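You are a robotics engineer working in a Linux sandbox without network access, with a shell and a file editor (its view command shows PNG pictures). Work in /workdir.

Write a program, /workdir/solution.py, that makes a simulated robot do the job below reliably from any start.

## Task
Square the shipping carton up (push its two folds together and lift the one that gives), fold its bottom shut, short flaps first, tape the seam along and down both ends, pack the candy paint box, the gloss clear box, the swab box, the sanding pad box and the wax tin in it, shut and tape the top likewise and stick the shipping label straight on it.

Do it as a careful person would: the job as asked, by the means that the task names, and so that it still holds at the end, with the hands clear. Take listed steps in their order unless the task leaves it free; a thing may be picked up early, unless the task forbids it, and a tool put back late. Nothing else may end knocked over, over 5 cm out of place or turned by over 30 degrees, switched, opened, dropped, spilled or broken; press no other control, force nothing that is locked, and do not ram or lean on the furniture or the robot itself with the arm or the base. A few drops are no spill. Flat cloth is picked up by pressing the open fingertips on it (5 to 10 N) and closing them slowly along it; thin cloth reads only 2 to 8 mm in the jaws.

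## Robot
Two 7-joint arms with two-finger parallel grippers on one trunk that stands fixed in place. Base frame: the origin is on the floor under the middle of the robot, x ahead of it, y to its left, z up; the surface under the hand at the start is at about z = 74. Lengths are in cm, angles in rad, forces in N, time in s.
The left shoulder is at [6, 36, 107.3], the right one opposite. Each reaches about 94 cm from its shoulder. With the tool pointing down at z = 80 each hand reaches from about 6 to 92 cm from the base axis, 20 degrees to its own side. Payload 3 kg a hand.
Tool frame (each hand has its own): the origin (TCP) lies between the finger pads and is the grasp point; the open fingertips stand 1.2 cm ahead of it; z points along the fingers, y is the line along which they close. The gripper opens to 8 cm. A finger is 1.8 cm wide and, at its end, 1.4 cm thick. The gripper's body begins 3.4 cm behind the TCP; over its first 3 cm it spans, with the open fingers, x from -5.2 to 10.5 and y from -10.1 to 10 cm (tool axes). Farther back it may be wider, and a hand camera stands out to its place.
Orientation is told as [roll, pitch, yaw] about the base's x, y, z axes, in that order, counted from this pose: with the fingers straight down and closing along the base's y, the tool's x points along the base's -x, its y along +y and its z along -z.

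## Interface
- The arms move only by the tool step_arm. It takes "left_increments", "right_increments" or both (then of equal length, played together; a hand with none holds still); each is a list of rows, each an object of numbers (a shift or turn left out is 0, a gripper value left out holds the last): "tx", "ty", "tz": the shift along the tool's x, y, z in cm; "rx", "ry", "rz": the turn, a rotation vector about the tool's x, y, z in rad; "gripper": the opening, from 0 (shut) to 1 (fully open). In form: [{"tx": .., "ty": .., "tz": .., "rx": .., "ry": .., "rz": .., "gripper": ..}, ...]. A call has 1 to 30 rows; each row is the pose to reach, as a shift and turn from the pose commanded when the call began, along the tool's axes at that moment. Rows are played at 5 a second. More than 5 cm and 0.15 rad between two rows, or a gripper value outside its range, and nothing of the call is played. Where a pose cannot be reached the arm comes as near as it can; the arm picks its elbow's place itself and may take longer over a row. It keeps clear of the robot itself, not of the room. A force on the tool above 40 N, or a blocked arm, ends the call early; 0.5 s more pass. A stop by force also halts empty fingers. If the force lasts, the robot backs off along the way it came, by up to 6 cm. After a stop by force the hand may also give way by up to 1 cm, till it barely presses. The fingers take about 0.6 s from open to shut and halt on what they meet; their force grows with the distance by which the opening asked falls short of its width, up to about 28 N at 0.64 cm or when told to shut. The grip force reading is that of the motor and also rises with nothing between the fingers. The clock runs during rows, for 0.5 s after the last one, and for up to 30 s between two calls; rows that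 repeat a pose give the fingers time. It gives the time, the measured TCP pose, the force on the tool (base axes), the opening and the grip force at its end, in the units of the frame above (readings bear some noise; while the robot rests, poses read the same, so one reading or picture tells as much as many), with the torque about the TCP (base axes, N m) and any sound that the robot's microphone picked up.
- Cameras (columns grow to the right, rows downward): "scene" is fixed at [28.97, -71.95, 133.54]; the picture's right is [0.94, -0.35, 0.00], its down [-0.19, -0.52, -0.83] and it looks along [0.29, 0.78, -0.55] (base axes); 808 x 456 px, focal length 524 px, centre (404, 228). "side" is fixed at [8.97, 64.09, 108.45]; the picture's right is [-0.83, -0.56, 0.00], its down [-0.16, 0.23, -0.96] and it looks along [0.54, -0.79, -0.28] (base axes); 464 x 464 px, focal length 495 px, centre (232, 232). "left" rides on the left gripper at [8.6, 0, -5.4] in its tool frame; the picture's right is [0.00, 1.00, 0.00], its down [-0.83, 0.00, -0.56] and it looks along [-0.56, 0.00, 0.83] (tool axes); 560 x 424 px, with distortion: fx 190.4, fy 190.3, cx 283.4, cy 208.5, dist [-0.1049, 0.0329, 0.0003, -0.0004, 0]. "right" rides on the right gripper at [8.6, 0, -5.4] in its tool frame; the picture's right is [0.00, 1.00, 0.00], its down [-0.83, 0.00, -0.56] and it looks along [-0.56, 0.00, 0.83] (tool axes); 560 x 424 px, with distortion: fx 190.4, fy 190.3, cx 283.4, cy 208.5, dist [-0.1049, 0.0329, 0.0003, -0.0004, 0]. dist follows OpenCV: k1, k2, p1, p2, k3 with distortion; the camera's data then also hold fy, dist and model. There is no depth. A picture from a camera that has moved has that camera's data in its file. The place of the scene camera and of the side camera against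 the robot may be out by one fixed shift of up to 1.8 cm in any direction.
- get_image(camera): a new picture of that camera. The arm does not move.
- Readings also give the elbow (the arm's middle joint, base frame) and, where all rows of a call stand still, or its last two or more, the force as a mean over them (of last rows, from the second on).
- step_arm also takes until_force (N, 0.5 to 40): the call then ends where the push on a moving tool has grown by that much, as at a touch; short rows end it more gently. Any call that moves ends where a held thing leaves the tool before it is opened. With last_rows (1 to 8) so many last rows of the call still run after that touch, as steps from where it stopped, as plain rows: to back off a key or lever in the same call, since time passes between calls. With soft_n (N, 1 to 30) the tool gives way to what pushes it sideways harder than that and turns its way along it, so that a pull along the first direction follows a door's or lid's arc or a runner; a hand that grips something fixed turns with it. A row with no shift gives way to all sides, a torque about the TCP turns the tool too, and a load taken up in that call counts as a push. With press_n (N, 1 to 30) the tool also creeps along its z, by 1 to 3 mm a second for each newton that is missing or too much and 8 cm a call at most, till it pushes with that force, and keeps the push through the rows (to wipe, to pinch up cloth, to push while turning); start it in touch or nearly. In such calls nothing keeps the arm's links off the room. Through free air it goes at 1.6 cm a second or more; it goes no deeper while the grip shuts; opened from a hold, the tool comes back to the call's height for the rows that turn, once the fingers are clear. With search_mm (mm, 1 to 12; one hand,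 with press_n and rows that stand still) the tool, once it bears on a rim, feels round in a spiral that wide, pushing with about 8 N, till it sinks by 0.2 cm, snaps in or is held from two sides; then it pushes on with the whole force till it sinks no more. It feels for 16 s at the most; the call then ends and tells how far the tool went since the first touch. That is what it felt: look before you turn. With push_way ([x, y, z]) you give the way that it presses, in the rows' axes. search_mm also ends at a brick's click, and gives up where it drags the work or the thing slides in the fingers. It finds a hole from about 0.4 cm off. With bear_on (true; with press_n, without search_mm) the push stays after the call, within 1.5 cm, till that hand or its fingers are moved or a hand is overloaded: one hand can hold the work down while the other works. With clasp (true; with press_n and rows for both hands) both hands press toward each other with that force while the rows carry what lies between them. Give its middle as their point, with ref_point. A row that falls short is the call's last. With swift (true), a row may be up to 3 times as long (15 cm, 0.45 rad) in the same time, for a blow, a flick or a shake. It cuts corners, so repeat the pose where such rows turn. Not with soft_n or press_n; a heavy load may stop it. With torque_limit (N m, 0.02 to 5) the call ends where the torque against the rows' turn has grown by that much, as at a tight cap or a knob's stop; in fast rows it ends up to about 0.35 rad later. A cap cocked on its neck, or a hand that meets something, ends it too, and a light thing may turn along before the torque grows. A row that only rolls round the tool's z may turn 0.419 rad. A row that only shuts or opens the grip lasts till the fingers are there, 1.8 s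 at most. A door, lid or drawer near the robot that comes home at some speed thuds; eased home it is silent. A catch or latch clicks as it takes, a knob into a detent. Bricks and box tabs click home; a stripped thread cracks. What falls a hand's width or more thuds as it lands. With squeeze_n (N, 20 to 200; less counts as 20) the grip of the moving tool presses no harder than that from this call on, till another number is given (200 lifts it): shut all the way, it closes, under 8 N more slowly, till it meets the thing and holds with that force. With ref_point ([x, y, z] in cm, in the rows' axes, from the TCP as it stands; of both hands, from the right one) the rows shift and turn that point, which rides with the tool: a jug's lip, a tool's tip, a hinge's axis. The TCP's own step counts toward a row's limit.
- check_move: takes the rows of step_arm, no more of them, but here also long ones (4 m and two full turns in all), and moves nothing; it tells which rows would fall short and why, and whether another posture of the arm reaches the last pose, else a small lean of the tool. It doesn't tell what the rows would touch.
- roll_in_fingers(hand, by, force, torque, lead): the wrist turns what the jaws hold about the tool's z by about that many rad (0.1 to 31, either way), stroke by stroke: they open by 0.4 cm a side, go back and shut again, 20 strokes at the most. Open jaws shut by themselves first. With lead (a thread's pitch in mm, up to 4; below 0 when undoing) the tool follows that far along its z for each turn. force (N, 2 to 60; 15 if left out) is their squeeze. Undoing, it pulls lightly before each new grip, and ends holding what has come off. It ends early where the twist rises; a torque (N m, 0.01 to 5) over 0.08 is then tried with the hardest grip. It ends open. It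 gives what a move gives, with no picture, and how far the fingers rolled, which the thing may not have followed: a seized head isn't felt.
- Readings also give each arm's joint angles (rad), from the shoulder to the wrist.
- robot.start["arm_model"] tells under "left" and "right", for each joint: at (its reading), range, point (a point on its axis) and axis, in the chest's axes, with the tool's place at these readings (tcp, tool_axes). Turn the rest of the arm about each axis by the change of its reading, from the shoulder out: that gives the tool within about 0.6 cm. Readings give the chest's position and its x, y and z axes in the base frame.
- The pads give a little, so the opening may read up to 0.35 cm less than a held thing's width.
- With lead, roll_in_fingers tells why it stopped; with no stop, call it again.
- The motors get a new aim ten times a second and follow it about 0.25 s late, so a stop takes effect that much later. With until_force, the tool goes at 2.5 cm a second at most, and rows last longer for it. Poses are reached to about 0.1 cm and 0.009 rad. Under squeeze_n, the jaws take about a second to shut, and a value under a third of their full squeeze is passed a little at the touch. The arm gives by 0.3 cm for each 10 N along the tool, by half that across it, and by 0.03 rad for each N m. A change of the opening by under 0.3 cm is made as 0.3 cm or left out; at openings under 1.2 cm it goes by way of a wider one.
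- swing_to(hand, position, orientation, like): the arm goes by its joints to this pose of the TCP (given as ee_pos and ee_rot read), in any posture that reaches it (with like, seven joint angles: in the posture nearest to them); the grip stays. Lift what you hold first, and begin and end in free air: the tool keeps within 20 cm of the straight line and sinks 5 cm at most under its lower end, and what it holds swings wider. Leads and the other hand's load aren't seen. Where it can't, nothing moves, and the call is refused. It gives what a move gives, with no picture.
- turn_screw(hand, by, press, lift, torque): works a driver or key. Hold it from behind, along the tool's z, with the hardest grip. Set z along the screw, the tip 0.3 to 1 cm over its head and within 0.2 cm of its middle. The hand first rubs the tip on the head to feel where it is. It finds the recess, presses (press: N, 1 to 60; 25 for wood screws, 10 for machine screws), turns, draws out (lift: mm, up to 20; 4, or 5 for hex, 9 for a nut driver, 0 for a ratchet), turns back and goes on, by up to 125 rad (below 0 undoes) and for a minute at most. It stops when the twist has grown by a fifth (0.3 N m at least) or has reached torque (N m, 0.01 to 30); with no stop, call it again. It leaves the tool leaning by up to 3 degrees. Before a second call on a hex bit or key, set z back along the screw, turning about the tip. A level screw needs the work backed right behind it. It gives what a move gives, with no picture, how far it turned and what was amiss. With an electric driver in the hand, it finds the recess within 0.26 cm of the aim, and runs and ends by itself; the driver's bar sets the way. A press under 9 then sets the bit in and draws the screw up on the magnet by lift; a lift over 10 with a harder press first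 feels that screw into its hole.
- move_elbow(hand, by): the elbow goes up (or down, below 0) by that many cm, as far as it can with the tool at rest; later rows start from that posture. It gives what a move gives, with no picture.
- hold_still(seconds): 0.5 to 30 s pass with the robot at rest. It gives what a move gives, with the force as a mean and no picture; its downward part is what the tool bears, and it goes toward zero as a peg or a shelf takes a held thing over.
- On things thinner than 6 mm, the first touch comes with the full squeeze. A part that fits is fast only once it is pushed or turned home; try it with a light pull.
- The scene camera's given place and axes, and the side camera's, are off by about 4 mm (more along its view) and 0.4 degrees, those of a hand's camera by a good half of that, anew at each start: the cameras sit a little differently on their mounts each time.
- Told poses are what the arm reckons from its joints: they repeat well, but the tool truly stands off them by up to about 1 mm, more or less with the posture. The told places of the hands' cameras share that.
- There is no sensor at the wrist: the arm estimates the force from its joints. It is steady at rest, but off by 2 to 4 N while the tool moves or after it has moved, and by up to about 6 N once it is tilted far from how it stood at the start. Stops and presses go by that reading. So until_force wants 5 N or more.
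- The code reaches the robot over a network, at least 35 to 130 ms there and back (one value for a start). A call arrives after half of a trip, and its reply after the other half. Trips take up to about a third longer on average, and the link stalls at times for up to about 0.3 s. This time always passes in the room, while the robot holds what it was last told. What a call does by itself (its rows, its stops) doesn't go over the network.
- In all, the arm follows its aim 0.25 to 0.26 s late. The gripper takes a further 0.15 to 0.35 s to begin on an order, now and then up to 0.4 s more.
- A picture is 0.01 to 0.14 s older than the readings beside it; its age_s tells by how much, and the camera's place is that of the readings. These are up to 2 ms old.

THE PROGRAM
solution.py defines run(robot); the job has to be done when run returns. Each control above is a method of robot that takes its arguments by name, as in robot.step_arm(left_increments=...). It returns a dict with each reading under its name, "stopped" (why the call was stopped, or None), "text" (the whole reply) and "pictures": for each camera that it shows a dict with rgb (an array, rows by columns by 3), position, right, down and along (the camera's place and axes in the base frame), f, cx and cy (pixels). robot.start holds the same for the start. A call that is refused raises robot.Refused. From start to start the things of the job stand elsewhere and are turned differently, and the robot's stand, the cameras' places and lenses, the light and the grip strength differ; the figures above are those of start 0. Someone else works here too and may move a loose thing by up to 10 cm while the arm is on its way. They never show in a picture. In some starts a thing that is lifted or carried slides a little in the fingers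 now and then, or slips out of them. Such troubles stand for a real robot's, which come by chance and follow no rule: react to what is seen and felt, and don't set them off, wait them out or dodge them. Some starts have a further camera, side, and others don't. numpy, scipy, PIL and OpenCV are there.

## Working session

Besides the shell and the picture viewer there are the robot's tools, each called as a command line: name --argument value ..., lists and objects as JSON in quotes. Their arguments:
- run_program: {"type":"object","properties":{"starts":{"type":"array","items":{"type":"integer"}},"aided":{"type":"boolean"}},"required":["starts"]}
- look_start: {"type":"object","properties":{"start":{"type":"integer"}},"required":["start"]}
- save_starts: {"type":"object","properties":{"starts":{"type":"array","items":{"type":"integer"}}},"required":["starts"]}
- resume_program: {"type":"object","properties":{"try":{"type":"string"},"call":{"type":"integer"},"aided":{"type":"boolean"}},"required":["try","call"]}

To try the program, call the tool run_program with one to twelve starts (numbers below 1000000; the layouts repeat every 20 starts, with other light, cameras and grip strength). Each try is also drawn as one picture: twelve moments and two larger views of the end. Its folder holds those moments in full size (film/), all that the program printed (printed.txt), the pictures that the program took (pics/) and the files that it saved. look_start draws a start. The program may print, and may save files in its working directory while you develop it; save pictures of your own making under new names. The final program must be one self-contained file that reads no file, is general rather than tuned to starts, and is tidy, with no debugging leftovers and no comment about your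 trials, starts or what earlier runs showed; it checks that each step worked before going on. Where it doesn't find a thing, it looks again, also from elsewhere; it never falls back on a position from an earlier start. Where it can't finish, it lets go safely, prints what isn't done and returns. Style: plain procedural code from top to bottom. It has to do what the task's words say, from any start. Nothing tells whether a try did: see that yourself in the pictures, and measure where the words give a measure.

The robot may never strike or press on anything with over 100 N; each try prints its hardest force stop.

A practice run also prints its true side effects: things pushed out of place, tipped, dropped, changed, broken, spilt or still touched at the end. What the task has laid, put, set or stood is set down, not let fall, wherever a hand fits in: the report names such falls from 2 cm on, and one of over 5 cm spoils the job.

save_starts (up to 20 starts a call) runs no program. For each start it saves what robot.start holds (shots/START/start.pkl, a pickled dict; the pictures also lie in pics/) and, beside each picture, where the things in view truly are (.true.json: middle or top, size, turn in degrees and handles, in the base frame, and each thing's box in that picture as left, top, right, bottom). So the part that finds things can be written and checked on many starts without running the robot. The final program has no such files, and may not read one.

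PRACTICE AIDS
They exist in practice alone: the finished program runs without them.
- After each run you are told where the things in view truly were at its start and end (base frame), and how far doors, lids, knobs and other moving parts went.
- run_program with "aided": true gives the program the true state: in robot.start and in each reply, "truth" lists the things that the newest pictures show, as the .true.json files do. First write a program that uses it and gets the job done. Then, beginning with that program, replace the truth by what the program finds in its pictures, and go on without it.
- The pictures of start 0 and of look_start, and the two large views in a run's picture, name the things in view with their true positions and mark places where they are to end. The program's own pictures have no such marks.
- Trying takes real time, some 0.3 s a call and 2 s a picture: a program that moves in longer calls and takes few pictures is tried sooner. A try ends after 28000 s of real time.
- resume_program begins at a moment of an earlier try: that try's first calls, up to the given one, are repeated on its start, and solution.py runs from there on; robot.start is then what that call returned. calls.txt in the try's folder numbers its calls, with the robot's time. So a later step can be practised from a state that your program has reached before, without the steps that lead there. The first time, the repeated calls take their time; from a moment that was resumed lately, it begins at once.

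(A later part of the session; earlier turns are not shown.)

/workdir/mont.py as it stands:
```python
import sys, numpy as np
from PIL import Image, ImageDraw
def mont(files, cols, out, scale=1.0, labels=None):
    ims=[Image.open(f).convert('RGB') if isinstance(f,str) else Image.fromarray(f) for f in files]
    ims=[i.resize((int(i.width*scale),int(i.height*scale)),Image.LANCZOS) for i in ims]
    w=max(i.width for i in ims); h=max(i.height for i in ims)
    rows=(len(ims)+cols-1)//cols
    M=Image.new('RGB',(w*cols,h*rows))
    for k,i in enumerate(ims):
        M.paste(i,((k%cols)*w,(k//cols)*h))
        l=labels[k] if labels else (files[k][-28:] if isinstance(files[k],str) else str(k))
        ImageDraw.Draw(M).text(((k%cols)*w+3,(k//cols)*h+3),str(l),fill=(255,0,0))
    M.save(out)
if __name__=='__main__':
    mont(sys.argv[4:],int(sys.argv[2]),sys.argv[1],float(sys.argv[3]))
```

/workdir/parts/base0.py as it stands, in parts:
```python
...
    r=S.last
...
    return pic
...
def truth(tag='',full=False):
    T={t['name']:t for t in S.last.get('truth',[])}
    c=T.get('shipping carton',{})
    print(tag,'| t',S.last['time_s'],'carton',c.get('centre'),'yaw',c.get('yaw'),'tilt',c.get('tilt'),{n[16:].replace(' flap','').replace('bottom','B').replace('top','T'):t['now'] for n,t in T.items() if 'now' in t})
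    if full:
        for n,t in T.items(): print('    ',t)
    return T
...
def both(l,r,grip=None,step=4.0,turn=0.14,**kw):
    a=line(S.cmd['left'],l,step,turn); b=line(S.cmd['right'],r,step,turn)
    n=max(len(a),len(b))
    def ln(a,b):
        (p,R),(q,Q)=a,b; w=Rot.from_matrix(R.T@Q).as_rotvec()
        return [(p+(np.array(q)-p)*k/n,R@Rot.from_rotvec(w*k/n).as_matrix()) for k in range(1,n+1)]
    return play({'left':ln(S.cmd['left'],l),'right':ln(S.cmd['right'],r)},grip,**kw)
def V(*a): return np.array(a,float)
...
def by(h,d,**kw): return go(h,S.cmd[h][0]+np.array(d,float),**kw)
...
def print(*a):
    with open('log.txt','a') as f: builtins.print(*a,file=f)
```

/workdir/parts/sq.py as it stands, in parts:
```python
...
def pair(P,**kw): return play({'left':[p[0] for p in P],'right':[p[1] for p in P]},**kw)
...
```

```bash
cd /workdir; ls; cat parts/base0.py; cat parts/sq.py; cat parts/t1.py; cat last.sh show.sh
```

```text
kin.py
last.sh
mont.py
parts
pics
runs
shots
show.sh
solution.py
start0
tmp
vis.py
import numpy as np, cv2, time, pickle
from scipy.spatial.transform import Rotation as Rot

R0 = np.diag([-1.0, 1.0, -1.0])
X, Y, Z = np.eye(3)
class S: pass
def unit(v):
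    v=np.asarray(v,float); return v/np.linalg.norm(v)
def rot(axis,deg): return Rot.from_rotvec(unit(axis)*np.radians(deg)).as_matrix()
def axes(z,x):
    z=unit(z); x=np.asarray(x,float); x=unit(x-z*(x@z)); return np.column_stack([x,np.cross(z,x),z])
def rpy(R): return list(map(float,Rot.from_matrix(R@R0.T).as_euler('xyz')))
def pose(h):
    r=S.last; return np.array(r[h+'_ee_pos']), Rot.from_euler('xyz',r[h+'_ee_rot']).as_matrix()@R0
def init(robot):
    S.robot=robot; S.last=robot.start; S.cmd={h:pose(h) for h in ('left','right')}; S.n=0
def note(tag=''):
    r=S.last
    print(tag,'t',r['time_s'],'stop',r['stopped'],*[f"\n   {h[0]} {r[h+'_ee_pos']} F{r[h+'_wrist_force']} T{r[h+'_ft_torque']} w{r[h+'_gripper_width']} q{r[h+'_joint angles']}" for h in ('left','right')])
def line(a,b,step,turn):
    (p,R),(q,Q)=a,b
    w=Rot.from_matrix(R.T@Q).as_rotvec()
    n=max(1,int(np.ceil(max(np.linalg.norm(q-p)/step,np.linalg.norm(w)/turn))))
    return [(p+(q-p)*k/n,R@Rot.from_rotvec(w*k/n).as_matrix()) for k in range(1,n+1)]
def play(paths,grip=None,**kw):
    n=max(len(p) for p in paths.values())
    paths={h:list(p)+[p[-1]]*(n-len(p)) for h,p in paths.items()}
    lead={h:line(S.cmd[h],p[0],4.5,.14) for h,p in paths.items()}; m=max(map(len,lead.values()))
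    paths={h:lead[h]+[p[0]]*(m-len(lead[h]))+p[1:] for h,p in paths.items()}; n+=m-1
    for i in range(0,n,30):
        args={}
        for h,path in paths.items():
            p,R=S.cmd[h]; rows=[]
            for q,Q in path[i:i+30]:
                t=R.T@(q-p); w=Rot.from_matrix(R.T@Q).as_rotvec()
                row=dict(zip(('tx','ty','tz','rx','ry','rz'),map(float,[*t,*w])))
                if grip and h in grip: row['gripper']=float(grip[h])
                rows.append(row)
            args[h+'_increments']=rows
        S.last=S.robot.step_arm(**args,**kw)
        for h in paths: S.cmd[h]=paths[h][i:i+30][-1]
        if S.last['stopped']:
            print('STOP',S.last['stopped'])
            for h in paths: S.cmd[h]=pose(h)
            return False
    return True
def go(h,p=None,R=None,grip=None,step=4.0,turn=0.14,**kw):
    p=S.cmd[h][0] if p is None else np.array(p,float); R=S.cmd[h][1] if R is None else R
    return play({h:line(S.cmd[h],(p,R),step,turn)},None if grip is None else {h:grip},**kw)
def swing(h,p,R,like=None):
    kw={} if like is None else dict(like=list(map(float,like)))
    S.last=S.robot.swing_to(hand=h,position=list(map(float,p)),orientation=rpy(R),**kw); S.cmd[h]=pose(h)
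def shot(cam,name=None):
    r=S.robot.get_image(camera=cam); pic=r['pictures'][cam]
    if name: pickle.dump(dict(pic=pic,last={k:v for k,v in r.items() if k!='pictures'}),open(name+'.pkl','wb'))
    return pic
CAM=np.array([8.6,0,-5.4]); CAMR=np.array([[0,-.8269,-.5623],[1,0,0],[0,-.5623,.8269]])
def look_pose(eye,at,up):
    a=unit(np.array(at,float)-eye); d=-np.array(up,float); d=unit(d-a*(d@a))
    C=np.column_stack([np.cross(d,a),d,a]); R=C@CAMR.T
    R=Rot.from_matrix(R).as_matrix()
    return np.array(eye,float)-R@CAM,R
def truth(tag='',full=False):
    T={t['name']:t for t in S.last.get('truth',[])}
    c=T.get('shipping carton',{})
    print(tag,'| t',S.last['time_s'],'carton',c.get('centre'),'yaw',c.get('yaw'),'tilt',c.get('tilt'),{n[16:].replace(' flap','').replace('bottom','B').replace('top','T'):t['now'] for n,t in T.items() if 'now' in t})
    if full:
        for n,t in T.items(): print('    ',t)
    return T
def brief(tag=''):
    r=S.last
    print(tag,'t',r['time_s'],r['stopped'] or '',*[f"{h[0]} {np.round(r[h+'_ee_pos'],1).tolist()} F{r[h+'_wrist_force']} w{r[h+'_gripper_width']}" for h in ('left','right')], [l for l in r['text'].split('\n') if 'sound' in l.lower() or 'heard' in l.lower()] or '')
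def both(l,r,grip=None,step=4.0,turn=0.14,**kw):
    a=line(S.cmd['left'],l,step,turn); b=line(S.cmd['right'],r,step,turn)
    n=max(len(a),len(b))
    def ln(a,b):
        (p,R),(q,Q)=a,b; w=Rot.from_matrix(R.T@Q).as_rotvec()
        return [(p+(np.array(q)-p)*k/n,R@Rot.from_rotvec(w*k/n).as_matrix()) for k in range(1,n+1)]
    return play({'left':ln(S.cmd['left'],l),'right':ln(S.cmd['right'],r)},grip,**kw)
def V(*a): return np.array(a,float)
def wall():
    T={t['name']:t for t in S.last.get('truth',[])}; c=T.get('shipping carton',{})
    w=[t['now'] if 'back' not in n else round(180-t['now'],1) for n,t in T.items() if n.endswith('wall')]
    r=S.last
    return f"th {w[:1]} c {c.get('centre')} tilt {c.get('tilt')} L {r['left_ee_pos'][1:]} {r['left_wrist_force'][1:]} R {r['right_ee_pos'][1:]} {r['right_wrist_force'][1:]}"
def by(h,d,**kw): return go(h,S.cmd[h][0]+np.array(d,float),**kw)
import builtins
def print(*a):
    with open('log.txt','a') as f: builtins.print(*a,file=f)
def hand2d(face, n, w, ang, flip):
    """face: point on wall (s,h); n outward normal; w along wall; ang: pointing direction (deg) in (s,h)"""
    d=V(np.cos(np.radians(ang)),np.sin(np.radians(ang))); side=V(-d[1],d[0])
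    k=np.sign(side@-n) or 1.0            # edge nearest the wall
    edge=face+w*np.sign(k*side@w)*0.9 if abs(side@w)>1e-6 else face
    tcp=edge-k*side*0.9-d*1.2
    return tcp,d,side*flip
def hold(th,a,b,al,ar,squeeze=0.0):
    t=np.radians(th); w=V(np.cos(t),np.sin(t)); n=V(-w[1],w[0])
    L=hand2d(a*w+(.35-squeeze)*n,n,w,al,-1); Rr=hand2d(V(24,0)+(17-b)*w-(.35-squeeze)*n,-n,w,ar,-1)
    return L,Rr
def world(H,O,Q):
    """Q columns: s, h, tube axis"""
    return [(O+Q[:,:2]@p,axes(Q[:,:2]@d,Q[:,:2]@x)) for p,d,x in H]
def pair(P,**kw): return play({'left':[p[0] for p in P],'right':[p[1] for p in P]},**kw)
def square(x0,yl0):
    RL=axes(-Z,Y); RR=axes(-Z,Y)
    both((V(x0,yl0+2,90),RL),(V(x0,yl0-43,90),RR),{'left':.55,'right':.55})
    both((V(x0,yl0+1.8,75.4),RL),(V(x0,yl0-42.7,75.4),RR),step=1.5)
    shot('side')
    both((V(x0,yl0+.6,75.4),RL),(V(x0,yl0-41.6,75.4),RR),step=.3)
    for i in range(12):
        F=(S.last['left_wrist_force'][1]-S.last['right_wrist_force'][1])/2
        if F>27: break
        d=min(.4,(29-F)*.025)
        both((S.cmd['left'][0]-Y*d,RL),(S.cmd['right'][0]+Y*d,RR))
    print(F,wall(),S.cmd['left'][0],S.cmd['right'][0])
    f0=(42.8-(S.cmd['left'][0][1]-S.cmd['right'][0][1]))/2
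    def poses(a,first=True):
        t=np.radians(a)
        f=np.interp(a,[2,6,20,40],[f0,f0,.3,.1])
        yl=yl0-np.interp(a,[10,50],[0,7.5]) if first else yl0-7.5
        tilt=np.interp(a,[38,100],[0,42]); st,ct=np.sin(np.radians(tilt)),np.cos(np.radians(tilt)); lean=np.arcsin(max(2.2*st,11.4*st-4.6*ct+.8)/24)
        Q=np.column_stack([-Y*np.cos(lean)-Z*np.sin(lean),Z*np.cos(lean)-Y*np.sin(lean),X])
        O=V(x0,yl,74.35+24*np.sin(lean))
        R=rot(X,-tilt)@RL
        tip=O+Q@V(-.35*np.sin(t)*(1-tilt/42),-.15,0)
        pl=tip-R@V(-.9,0,1.2)-Y*f
        pr=O+Q@V(24+17*np.cos(t)+.35*np.sin(t),17*np.sin(t)-.35*np.cos(t),0)+V(0,-.9+f,.8)
        return (pl,R),(pr,RR)
    for a0,a1,n in [(2,10,8),(10,50,14),(50,100,14)]:
        pair([poses(b) for b in np.linspace(a0,a1,n+1)[1:]]); print(a1,wall())
    pair([poses(b,False) for b in np.linspace(100,50,15)[1:]]); print('back',wall())
    O=V(x0,yl0-7.5,74.35); Q=np.column_stack([-Y,Z,X])
    L,_=world(hold(50,5.5,0,-80,0),O,Q)
    by('left',[0,1,0],step=1); by('left',[0,0,5],step=2); print('free',wall())
    go('left',L[0]+V(0,1,1),L[1],step=2); go('left',L[0],L[1],step=.5); print('regrip',wall())
    P=[]
    for k in np.linspace(0,1,16)[1:]:
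        th=50+40*k; t=np.radians(th)
        L,_=world(hold(th,5.5+k,0,-80+42*k,0,.05),O,Q)
        pr=O+Q@V(24+17*np.cos(t)+.35*np.sin(t),17*np.sin(t)-.35*np.cos(t),0)+V(0,-.8,.8-1.0*k)
        P.append((L,(pr,RR)))
    pair(P); print('90',wall()); shot('side')
    pair([world(hold(90,6.5,.5+3*k,-38,-90-55*k,.05),O,Q) for k in np.linspace(0,1,13)[1:]]); print('slid',wall()); shot('side')
    return O,Q
def stand(O,Q,goal):
    a,b=6.5,3.5
    def slope(th):
        t=np.radians(th); e=17-a-b; return np.degrees(np.arctan2(e*np.sin(t),24+e*np.cos(t)))
    def mid(th):
        t=np.radians(th); return V(12,0,0)+(a+17-b)/2*V(np.cos(t),np.sin(t),0)
    g=slope(90); M0=O+Q@mid(90); M1=V(goal[0],goal[1],95)
    P=[]
    for k in np.linspace(0,1,16)[1:]:
        Qk=rot(X,g*k)@Q; M=M0+(M1-M0)*k
        P.append(world(hold(90,a,b,-38+(g+38)*k,-145+(-180+g+145)*k,.05),M-Qk@mid(90),Qk))
    pair(P); print('up',wall()); shot('side')
    def at(th,turn,M):
        g=slope(th); Qk=rot(Y,turn)@rot(X,g)@Q
        return world(hold(th,a,b,g,-180+g,.05),M-Qk@mid(th),Qk)
    pair([at(90,90*k,M1) for k in np.linspace(0,1,16)[1:]]); print('turned',wall())
    M2=V(goal[0],goal[1],74+13.65+.7)
    pair([at(90,90,M1+(M2-M1)*k) for k in np.linspace(0,1,7)[1:]]); print('low',wall()); shot('side'); truth()
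    return at,M2
def run(robot):
    init(robot); shot('side')
    RR=axes(-Z,Y); S.cmd['right']=(S.cmd['right'][0],RR)
    go('right',V(48.1,-27.1,90.0),step=.5)
    RL=S.cmd['left'][1]
    l0=S.cmd['left'][0].copy(); r0=S.cmd['right'][0].copy()
    def P(th):
        t=np.radians(th-90); tilt=np.interp(th,[100,130],[0,35]); R=rot(X,tilt)@RR
        tip=r0+RR@V(.9,0,1.2)
        return (l0+V(0,-24*(1-np.cos(t))-.15,24*np.sin(t)),RL),(tip-R@V(.9,0,1.2),R)
    th0=90
    for th in list(range(95,146,5))+list(range(135,49,-10)):
        pair([P(a) for a in np.linspace(th0,th,5)[1:]]); th0=th; print(th,wall())
        if th in (120,145): shot('side')
        if th<95 and th0>0 and S.last['time_s']>0 and th==85: break
    for k in range(6):
        both((S.cmd['left'][0]+V(0,1,0),RL),(S.cmd['right'][0]+V(0,-1,0),S.cmd['right'][1]),step=.3); print(wall())
    shot('side')
#!/bin/bash
d=$(ls -d /workdir/runs/* | sort -V | tail -1); echo $d
#!/bin/bash
cd /workdir; d=$(./last.sh); cat $d/log.txt
python3 mont.py tmp/m1.png ${2:-4} ${3:-0.7} $(ls $d/pics/*${1:-side}.png | grep -v /000_)
```

View /workdir/start0/pics/000_scene.png

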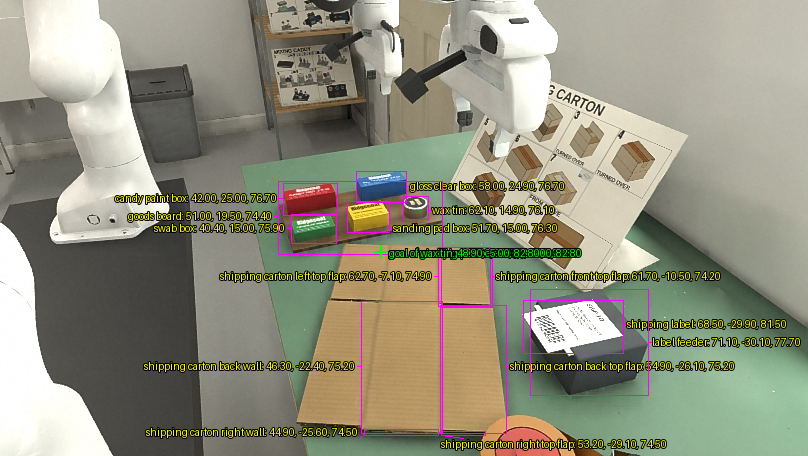

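```bash
cd /workdir; cat vis.py kin.py mont.py; ls shots/15 shots/15/pics; python3 -c "
import json,glob
for f in glob.glob('shots/15/pics/*scene*.true.json'):
    d=json.load(open(f))
    for t in (d if isinstance(d,list) else d.get('truth',d)): print(t)
"; ls runs; tail -5 runs/011_start15/calls.txt
```

```text
import numpy as np, cv2, pickle, json, glob
from PIL import Image, ImageDraw
from mont import mont
def loadpic(png):
    p=json.load(open(png[:-4]+'.json')); p={k:(np.array(v,float) if isinstance(v,list) else v) for k,v in p.items()}
    p['rgb']=np.array(Image.open(png).convert('RGB')); return p
def project(pic,P):
    d=np.asarray(P,float)-pic['position']; z=d@pic['along']; zz=np.where(z>1e-3,z,np.nan)
    x=d@pic['right']/zz; y=d@pic['down']/zz
    if 'dist' in pic:
        k1,k2,p1,p2,k3=pic['dist']; r=x*x+y*y; g=1+k1*r+k2*r*r+k3*r**3
        x,y=x*g+2*p1*x*y+p2*(r+2*x*x), y*g+p1*(r+2*y*y)+2*p2*x*y
    return np.stack([pic['cx']+pic['f']*x,pic['cy']+pic.get('fy',pic['f'])*y],-1)
def rays(pic,uv):
    uv=np.asarray(uv,float); xd=(uv[...,0]-pic['cx'])/pic['f']; yd=(uv[...,1]-pic['cy'])/pic.get('fy',pic['f']); x,y=xd,yd
    if 'dist' in pic:
        k1,k2,p1,p2,k3=pic['dist']
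        for _ in range(25):
            r=x*x+y*y; g=1+k1*r+k2*r*r+k3*r**3
            x,y=(xd-2*p1*x*y-p2*(r+2*x*x))/g,(yd-p1*(r+2*y*y)-2*p2*x*y)/g
    return x[...,None]*pic['right']+y[...,None]*pic['down']+pic['along']
def onz(pic,uv,z):
    r=rays(pic,uv); return pic['position']+r*((z-pic['position'][2])/r[...,2])[...,None]
def ortho(pic,o,u,v,ur,vr,res=10,grid=0):
    a=np.arange(ur[0],ur[1],1/res); b=np.arange(vr[0],vr[1],1/res)
    P=np.array(o,float)+a[None,:,None]*np.array(u,float)+b[:,None,None]*np.array(v,float)
    m=np.nan_to_num(project(pic,P),nan=-9).astype(np.float32)
    im=cv2.remap(pic['rgb'],m[...,0],m[...,1],cv2.INTER_CUBIC)
    if grid:
        ov=im.copy()
        for g in np.arange(np.ceil(ur[0]/grid)*grid,ur[1],grid):
            x=int(round((g-ur[0])*res)); cv2.line(ov,(x,0),(x,im.shape[0]),(0,0,255),1); cv2.putText(im,f'{g:g}',(x+1,im.shape[0]-4),0,.35,(255,255,0),1)
        for g in np.arange(np.ceil(vr[0]/grid)*grid,vr[1],grid):
            y=int(round((g-vr[0])*res)); cv2.line(ov,(0,y),(im.shape[1],y),(0,0,255),1); cv2.putText(im,f'{g:g}',(2,y-1),0,.35,(255,255,0),1)
        im=cv2.addWeighted(im,.75,ov,.25,0)
    return im
def tri(obs):
    A=np.zeros((3,3)); b=np.zeros(3); L=[]
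    for pic,uv in obs:
        r=rays(pic,np.array(uv,float)); r/=np.linalg.norm(r); M=np.eye(3)-np.outer(r,r); A+=M; b+=M@pic['position']; L.append((M,pic['position']))
    p=np.linalg.solve(A,b); return p,[round(float(np.linalg.norm(M@(p-c))),2) for M,c in L]
import numpy as np, pickle
from scipy.spatial.transform import Rotation as Rot
AM=pickle.load(open('/workdir/shots/0/start.pkl','rb'))['arm_model']
CH=np.array([0,0,107.31])
def rm(a,t):
    K=np.array([[0,-a[2],a[1]],[a[2],0,-a[0]],[-a[1],a[0],0]]); return np.eye(3)+np.sin(t)*K+(1-np.cos(t))*K@K
M={h:dict(at=np.array(m['at']),rng=np.array(m['range']),pt=np.array(m['point']),ax=np.array(m['axis'])/np.linalg.norm(m['axis'],axis=1)[:,None],tcp=np.array(m['tcp']),T=Rot.from_matrix(np.array(m['tool_axes']).T).as_matrix()) for h,m in AM.items()}
def fk(h,q):
    m=M[h]; R=np.eye(3); t=CH.copy(); P=[];A=[]
    for i in range(7):
        P.append(R@m['pt'][i]+t); A.append(R@m['ax'][i])
        r=rm(m['ax'][i],q[i]-m['at'][i]); t=t+R@(m['pt'][i]-r@m['pt'][i]); R=R@r
    return R@m['tcp']+t,R@m['T'],np.array(P),np.array(A)
def ik(h,p,R,q,it=60,null=0.03):
    m=M[h]; q=np.array(q,float); lo,hi=m['rng'].T; mid=(lo+hi)/2
    for k in range(it):
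        a,B,P,A=fk(h,q); e=np.r_[(p-a)/30,Rot.from_matrix(R@B.T).as_rotvec()]
        if k>3 and np.linalg.norm(e)<1e-4: break
        J=np.vstack([np.cross(A,a-P).T/30,A.T]); Jp=J.T@np.linalg.inv(J@J.T+1e-3*np.eye(6))
        d=Jp@e
        if k<3: x=(q-mid)/(hi-mid); d+=(np.eye(7)-Jp@J)@(-null*x**5*8)
        d*=min(1,.3/(np.abs(d).max()+1e-9)); q=np.clip(q+d,lo,hi)
    a,B,P,A=fk(h,q)
    return q,float(np.linalg.norm(p-a)+30*np.linalg.norm(Rot.from_matrix(R@B.T).as_rotvec()))
def margin(h,q):
    lo,hi=M[h]['rng'].T; d=np.minimum(q-lo,hi-q); return round(float(d.min()),2),int(d.argmin())+1
def follow(h,path,q,null=0.03):
    out=[]
    for p,R in path:
        q,e=ik(h,p,R,q,null=null); out.append((q,e))
    return out
def postures(h,p,R,n=40,seed=0):
    rng=np.random.default_rng(seed); lo,hi=M[h]['rng'].T; out=[]
    for k in range(n):
        q=lo+(hi-lo)*rng.random(7); q[0]*=.5;q[1]*=.6; q[2]*=.5
        for _ in range(8): q,e=ik(h,p,R,q,it=25,null=.3)
        if e<.05 and not any(np.abs(q-o).max()<.4 for o in out): out.append(q)
    return out
import sys, numpy as np
from PIL import Image, ImageDraw
def mont(files, cols, out, scale=1.0, labels=None):
    ims=[Image.open(f).convert('RGB') if isinstance(f,str) else Image.fromarray(f) for f in files]
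    ims=[i.resize((int(i.width*scale),int(i.height*scale)),Image.LANCZOS) for i in ims]
    w=max(i.width for i in ims); h=max(i.height for i in ims)
    rows=(len(ims)+cols-1)//cols
    M=Image.new('RGB',(w*cols,h*rows))
    for k,i in enumerate(ims):
        M.paste(i,((k%cols)*w,(k//cols)*h))
        l=labels[k] if labels else (files[k][-28:] if isinstance(files[k],str) else str(k))
        ImageDraw.Draw(M).text(((k%cols)*w+3,(k//cols)*h+3),str(l),fill=(255,0,0))
    M.save(out)
if __name__=='__main__':
    mont(sys.argv[4:],int(sys.argv[2]),sys.argv[1],float(sys.argv[3]))
shots/15:
pics
start.pkl

shots/15/pics:
000_left.json
000_left.png
000_left.true.json
000_right.json
000_right.png
000_right.true.json
000_scene.json
000_scene.png
000_scene.true.json
000_side.json
000_side.png
000_side.true.json
time_s
things
002_start15
003_start15
004_start15
005_start15
006_start15
007_start15
008_start15
009_start15
010_start15
011_start15
40 59.0 s step_arm
41 60.5 s step_arm
42 61.9 s step_arm
43 63.4 s step_arm
44 63.4 s get_image
```

```bash
cd /workdir; python3 -c "
import json,glob
d=json.load(open('shots/15/pics/000_scene.true.json'))
for t in d['things']: print({k:v for k,v in t.items() if k!='box'})
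"; cat runs/011_start15/log.txt; ls runs/011_start15/ runs/011_start15/pics runs/011_start15/film; ls tmp
```

```text
{'name': 'shipping carton', 'centre': [48.1, -6.5, 74.2], 'size': [24.0, 10.1, 0.4], 'yaw': -90.0, 'tilt': 0, 'foot_top_z': [74.0, 74.3]}
{'name': 'candy paint box', 'centre': [40.6, 25.0, 76.7], 'size': [10.4, 4.0, 3.8], 'yaw': 0.0, 'tilt': 0, 'foot_top_z': [74.8, 78.6]}
{'name': 'shipping carton inside', 'top': [43.6, -6.5, 82.8], 'size': [22.8, 15.8], 'yaw': -90.0}
{'name': 'gloss clear box', 'centre': [56.6, 25.0, 76.7], 'size': [10.4, 4.0, 3.8], 'yaw': 0.0, 'tilt': 0, 'foot_top_z': [74.8, 78.6]}
{'name': 'swab box', 'centre': [39.1, 15.0, 75.9], 'size': [8.0, 4.5, 2.2], 'yaw': 0.0, 'tilt': 0, 'foot_top_z': [74.8, 77.0]}
{'name': 'sanding pad box', 'centre': [50.4, 15.0, 76.3], 'size': [7.4, 5.2, 3.0], 'yaw': 0.0, 'tilt': 0, 'foot_top_z': [74.8, 77.8]}
{'name': 'wax tin', 'centre': [60.8, 15.0, 76.1], 'size': [5.2, 5.2, 2.6], 'yaw': -90.0, 'tilt': 0, 'foot_top_z': [74.8, 77.4]}
{'name': 'shipping label', 'centre': [69.0, -28.0, 81.5], 'size': [7.6, 11.4, 0.0], 'yaw': -90.0, 'tilt': 0, 'foot_top_z': [81.4, 81.6]}
{'name': 'shipping carton back top flap', 'centre': [57.5, -23.5, 75.2], 'handles': [[61.0, -23.5, 75.2]], 'moves': 'turns', 'axis': [0.0, 1.0, 0.0], 'pivot': [53.2, -23.5, 75.2], 'now': 0.0, 'shut_open': [90.0, 0.0]}
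{'name': 'shipping carton right top flap', 'centre': [57.1, -27.0, 74.5], 'handles': [[60.6, -27.0, 74.5]], 'moves': 'turns', 'axis': [0.0, -1.0, 0.03], 'pivot': [52.8, -27.0, 74.5], 'now': -0.0, 'shut_open': [90.0, 0.0]}
{'name': 'shipping carton back wall', 'centre': [48.1, -23.5, 75.2], 'moves': 'turns', 'axis': [-1.0, 0.0, 0.0], 'pivot': [48.1, -35.5, 75.0], 'now': 178.0, 'shut_open': [90.0, 0.0]}
{'name': 'shipping carton right wall', 'centre': [48.1, -27.0, 74.5], 'moves': 'turns', 'axis': [-1.0, 0.0, 0.0], 'pivot': [48.1, -18.5, 74.3], 'now': 2.0, 'shut_open': [90.0, 0.0]}
{'name': 'label feeder', 'centre': [71.6, -28.0, 77.7], 'size': [12.0, 11.8, 7.5], 'yaw': -90.0, 'tilt': 0, 'foot_top_z': [74.0, 81.5]}
{'name': 'shipping carton back bottom flap', 'centre': [38.7, -23.5, 75.2], 'handles': [[35.3, -27.4, 75.2]], 'moves': 'turns', 'axis': [0.0, -1.0, 0.0], 'pivot': [43.0, -23.5, 75.2], 'now': 0.0, 'shut_open': [90.0, 0.0]}
{'name': 'red tape gun', 'centre': [50.6, -46.0, 76.9], 'size': [30.7, 12.5, 5.8], 'yaw': 5.0, 'tilt': 0, 'foot_top_z': [74.0, 79.8], 'handles': [[41.4, -48.5, 76.9]]}
{'name': 'shipping carton right bottom flap', 'centre': [39.1, -27.0, 74.5], 'handles': [[35.6, -24.3, 74.4]], 'moves': 'turns', 'axis': [0.0, 1.0, -0.03], 'pivot': [43.4, -27.0, 74.5], 'now': -0.0, 'shut_open': [90.0, 0.0]}
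95 th [91.5] c [48.2, -14.7, 74.5] tilt 2 L [-0.27, 83.84] [3.5, -1.1] R [-27.16, 90.07] [-6.2, 2.6]
100 th [95.7] c [48.2, -15.5, 74.2] tilt 0 L [-0.44, 85.88] [7.5, -1.9] R [-27.28, 90.09] [-9.2, 3.0]
105 th [107.0] c [48.2, -16.0, 76.1] tilt 9 L [-1.0, 87.96] [5.5, -0.8] R [-27.3, 89.95] [-5.9, 0.9]
110 th [113.7] c [48.2, -16.3, 77.4] tilt 16 L [-1.63, 89.98] [2.3, -0.9] R [-27.37, 89.83] [-5.0, 1.8]
115 th [120.1] c [48.2, -16.8, 78.6] tilt 22 L [-2.49, 91.91] [3.5, -1.0] R [-27.42, 89.73] [-5.1, 0.1]
120 th [125.6] c [48.2, -17.2, 79.7] tilt 27 L [-3.53, 93.81] [2.6, -1.2] R [-27.53, 89.59] [-4.4, -0.2]
125 th [130.7] c [48.2, -17.8, 80.6] tilt 33 L [-4.65, 95.6] [3.0, -0.9] R [-27.64, 89.5] [-2.8, 0.3]
130 th [135.0] c [48.2, -17.9, 81.7] tilt 39 L [-5.94, 97.19] [1.5, -0.2] R [-27.6, 89.28] [-3.2, 0.2]
135 th [135.0] c [48.2, -17.0, 82.9] tilt 47 L [-7.34, 98.75] [1.4, -0.7] R [-27.64, 89.3] [-2.4, -0.1]
140 th [135.0] c [48.2, -16.1, 84.1] tilt 56 L [-8.93, 100.18] [2.4, 0.6] R [-27.65, 89.28] [-2.9, -0.5]
145 th [135.0] c [48.2, -15.3, 84.9] tilt 65 L [-10.45, 101.48] [3.3, 0.5] R [-27.69, 89.29] [-3.5, -0.2]
135 th [127.9] c [48.2, -14.0, 84.2] tilt 58 L [-7.36, 98.8] [-0.8, 1.9] R [-27.65, 89.28] [-3.0, -0.6]
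125 th [121.9] c [48.2, -13.0, 83.5] tilt 52 L [-4.7, 95.59] [0.7, 1.3] R [-27.6, 89.39] [-3.5, -0.8]
115 th [126.3] c [48.2, -19.3, 77.9] tilt 18 L [-2.59, 91.94] [1.5, 1.4] R [-27.49, 89.77] [-3.4, 0.0]
105 th [114.0] c [48.2, -18.7, 75.4] tilt 6 L [-1.14, 87.96] [2.5, 1.2] R [-27.26, 89.96] [-4.9, 0.8]
95 th [108.2] c [48.2, -18.7, 74.2] tilt 0 L [-0.44, 83.87] [-0.1, 2.8] R [-27.13, 90.09] [-2.8, 0.1]
85 th [108.2] c [48.2, -18.7, 74.2] tilt 0 L [-0.44, 79.69] [-0.6, 0.9] R [-27.13, 90.1] [-2.5, 0.0]
th [104.5] c [48.2, -18.7, 74.2] tilt 0 L [0.53, 79.7] [-1.3, 0.6] R [-28.15, 90.07] [-0.7, 0.4]
th [101.1] c [48.2, -18.7, 74.2] tilt 0 L [1.59, 79.72] [-2.8, 0.5] R [-29.05, 90.1] [0.4, 0.6]
th [97.3] c [48.2, -18.7, 74.2] tilt 0 L [2.5, 79.72] [-1.7, 0.6] R [-30.05, 90.08] [-2.9, -0.8]
th [93.3] c [48.2, -18.7, 74.2] tilt 0 L [3.53, 79.7] [-1.8, 1.0] R [-31.05, 90.04] [0.4, 0.2]
th [90.3] c [48.2, -18.7, 74.2] tilt 0 L [4.53, 79.72] [-1.7, 0.5] R [-32.09, 90.03] [-2.5, 0.1]
th [90.2] c [48.2, -18.7, 74.2] tilt 0 L [5.55, 79.71] [-0.5, -0.2] R [-33.09, 90.02] [-0.3, 0.4]
runs/011_start15/:
calls.txt
film
film.png
log.txt
pics
printed.txt
solution.py

runs/011_start15/film:
00_26s.png
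01_32s.png
02_32s.png
03_38s.png
04_44s.png
05_44s.png
06_49s.png
07_49s.png
08_55s.png
09_60s.png
10_60s.png
11_63s.png

runs/011_start15/pics:
023_side.json
023_side.png
033_side.json
033_side.png
040_side.json
040_side.png
056_side.json
056_side.png
a.png
b.png
m1.png
```

```bash
cd /workdir; cat > parts/t2.py <<'EOF'
def flaps():
    T={t['name']:t for t in S.last.get('truth',[])}
    c=T.get('shipping carton',{})
    return f"c {c.get('centre')} yaw {c.get('yaw')} tilt {c.get('tilt')} "+' '.join(f"{n[16:].replace(' flap','').replace('bottom','B').replace('top','T').replace('front','f').replace('back','b').replace('left','l').replace('right','r').replace(' ','')}={t['now']}" for n,t in T.items() if 'now' in t)
def FF(): return f"L{S.last['left_wrist_force']} R{S.last['right_wrist_force']}"
def clasp_pose(M,Q,half,tilt,side):
    """M middle, Q rotation applied to the base arrangement (tool x up); side +1 left"""
    z=V(0,-side*np.cos(np.radians(tilt)),-np.sin(np.radians(tilt)))
    R=axes(z,Z)
    edge=V(0,side*half,0)+Z*0.9
    p=edge-R@V(.9,0,1.2)
    return M+Q@p,Q@R
def run(robot):
    init(robot); shot('side'); print(flaps())
    I=np.eye(3); M=V(48.2,-18.7,82.8)
    by('left',[0,0,14]); by('right',[0,0,10])
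    L=clasp_pose(M+Z*12,I,14,25,1); R=clasp_pose(M+Z*14,I,14,25,-1)
    both(L,R,{'left':.7,'right':.7}); note('above')
    both(clasp_pose(M,I,13.5,25,1),clasp_pose(M,I,13.5,25,-1)); print(flaps(),FF())
    half=12.6
    for k in range(10):
        both(clasp_pose(M,I,half,25,1),clasp_pose(M,I,half,25,-1),step=.5)
        F=(S.last['left_wrist_force'][1]-S.last['right_wrist_force'][1])/2
        print(half,flaps(),FF())
        if F>9: break
        half-=.15
    shot('side')
    M1=V(50,-14,93)
    P=[[clasp_pose(M+(M1-M)*k,I,half,25*(1-k),s) for s in (1,-1)] for k in np.linspace(0,1,13)[1:]]
    pair(P); print('lifted',flaps(),FF()); shot('side')
    pair([[clasp_pose(M1,rot(Y,90*k),half,0,s) for s in (1,-1)] for k in np.linspace(0,1,16)[1:]]); print('turned',flaps(),FF()); note()
    M2=V(50,-14,74+13.65+.2)
    pair([[clasp_pose(M1+(M2-M1)*k,rot(Y,90),half,0,s) for s in (1,-1)] for k in np.linspace(0,1,8)[1:]]); print('low',flaps(),FF()); shot('side')
    pair([[clasp_pose(M2,rot(Y,90),half+2*k,0,s) for s in (1,-1)] for k in np.linspace(0,1,8)[1:]]); print('free',flaps(),FF()); shot('side')
    truth('',True)
EOF
cat parts/base0.py parts/sq.py parts/t2.py > solution.py
```

```text
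(no output)
```

resume_program --try "011_start15" --call 44 --aided true

```text
start 15: the program ran to its end; ended at 84 s after 18 calls; force stops 1, the hardest at 53 N; side effects: pk carton right is still touched; pk carton left bottom is still touched; pk gun is still touched; picture: runs/012_start15/film.png
truly, at the start (base frame, cm): shipping carton middle [48.1, -6.5, 74.2], turned -90.0 degrees; candy paint box middle [40.6, 25.0, 76.7], turned 0.0 degrees; shipping carton inside top [43.6, -6.5, 82.8], turned -90.0 degrees; gloss clear box middle [56.6, 25.0, 76.7], turned 0.0 degrees; swab box middle [39.1, 15.0, 75.9], turned 0.0 degrees; sanding pad box middle [50.4, 15.0, 76.3], turned 0.0 degrees; wax tin middle [60.8, 15.0, 76.1], turned -90.0 degrees; shipping label middle [69.0, -28.0, 81.5], turned -90.0 degrees; shipping carton back top flap middle [57.5, -23.5, 75.2], turned to 0.0 degrees (shut 90.0, open 0.0); shipping carton right top flap middle [57.1, -27.0, 74.5], turned to -0.0 degrees (shut 90.0, open 0.0); shipping carton back wall middle [48.1, -23.5, 75.2], turned to 178.0 degrees (shut 90.0, open 0.0); shipping carton right wall middle [48.1, -27.0, 74.5], turned to 2.0 degrees (shut 90.0, open 0.0); label feeder middle [71.6, -28.0, 77.7], turned -90.0 degrees; shipping carton back bottom flap middle [38.7, -23.5, 75.2], turned to 0.0 degrees (shut 90.0, open 0.0); red tape gun middle [50.6, -46.0, 76.9], turned 5.0 degrees; shipping carton right bottom flap middle [39.1, -27.0, 74.5], turned to -0.0 degrees (shut 90.0, open 0.0)
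truly, at the end (base frame, cm): shipping carton middle [50.9, -15.9, 78.9], turned -105.0 degrees; candy paint box middle [40.6, 25.0, 76.7], turned 0.0 degrees; gloss clear box middle [56.6, 25.0, 76.7], turned 0.0 degrees; swab box middle [39.1, 15.0, 75.9], turned 0.0 degrees; sanding pad box middle [50.6, 20.2, 76.3], turned -8.0 degrees; wax tin middle [60.8, 15.0, 76.1], turned -90.0 degrees; shipping label middle [69.0, -28.0, 81.5], turned -90.0 degrees; shipping carton right wall middle [49.8, -27.2, 85.1], turned to 106.2 degrees (shut 90.0, open 0.0); shipping carton left bottom flap middle [47.2, -2.3, 91.5], turned to 1.7 degrees (shut 90.0, open 0.0); shipping carton left wall middle [55.8, -4.0, 89.5], turned to 106.2 degrees (shut 90.0, open 0.0); shipping carton right bottom flap middle [41.3, -25.3, 87.0], turned to -0.0 degrees (shut 90.0, open 0.0); shipping carton right top flap middle [58.4, -29.2, 83.2], turned to -2.1 degrees (shut 90.0, open 0.0); shipping carton left top flap middle [64.4, -5.8, 87.6], turned to 0.0 degrees (shut 90.0, open 0.0); shipping carton back wall middle [54.8, -15.2, 95.8], turned to 73.8 degrees (shut 90.0, open 0.0); shipping carton back bottom flap middle [45.9, -13.3, 97.9], turned to -1.2 degrees (shut 90.0, open 0.0); shipping carton front bottom flap middle [41.9, -14.0, 80.9], turned to 0.0 degrees (shut 90.0, open 0.0)
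truly, parts that move: shipping carton back top flap turns from 90 (shut) to 0 (open) degrees: 0 at the start, 0 to 0 on the way, 0 at the end; shipping carton right top flap turns from 90 (shut) to 0 (open) degrees: -0 at the start, -2.1 to -0 on the way, -2.1 at the end; shipping carton back wall turns from 90 (shut) to 0 (open) degrees: 178 at the start, 45 to 178 on the way, 73.8 at the end; shipping carton right wall turns from 90 (shut) to 0 (open) degrees: 2 at the start, 2 to 135 on the way, 106.2 at the end; shipping carton back bottom flap turns from 90 (shut) to 0 (open) degrees: 0 at the start, -1.3 to 0 on the way, -1.2 at the end; shipping carton right bottom flap turns from 90 (shut) to 0 (open) degrees: -0 at the start, -0 to -0 on the way, -0 at the end; shipping carton left wall turns from 90 (shut) to 0 (open) degrees: 90.9 at the start, 88.7 to 135 on the way, 106.2 at the end; shipping carton left bottom flap turns from 90 (shut) to 0 (open) degrees: 0 at the start, 0 to 4.1 on the way, 1.7 at the end
```

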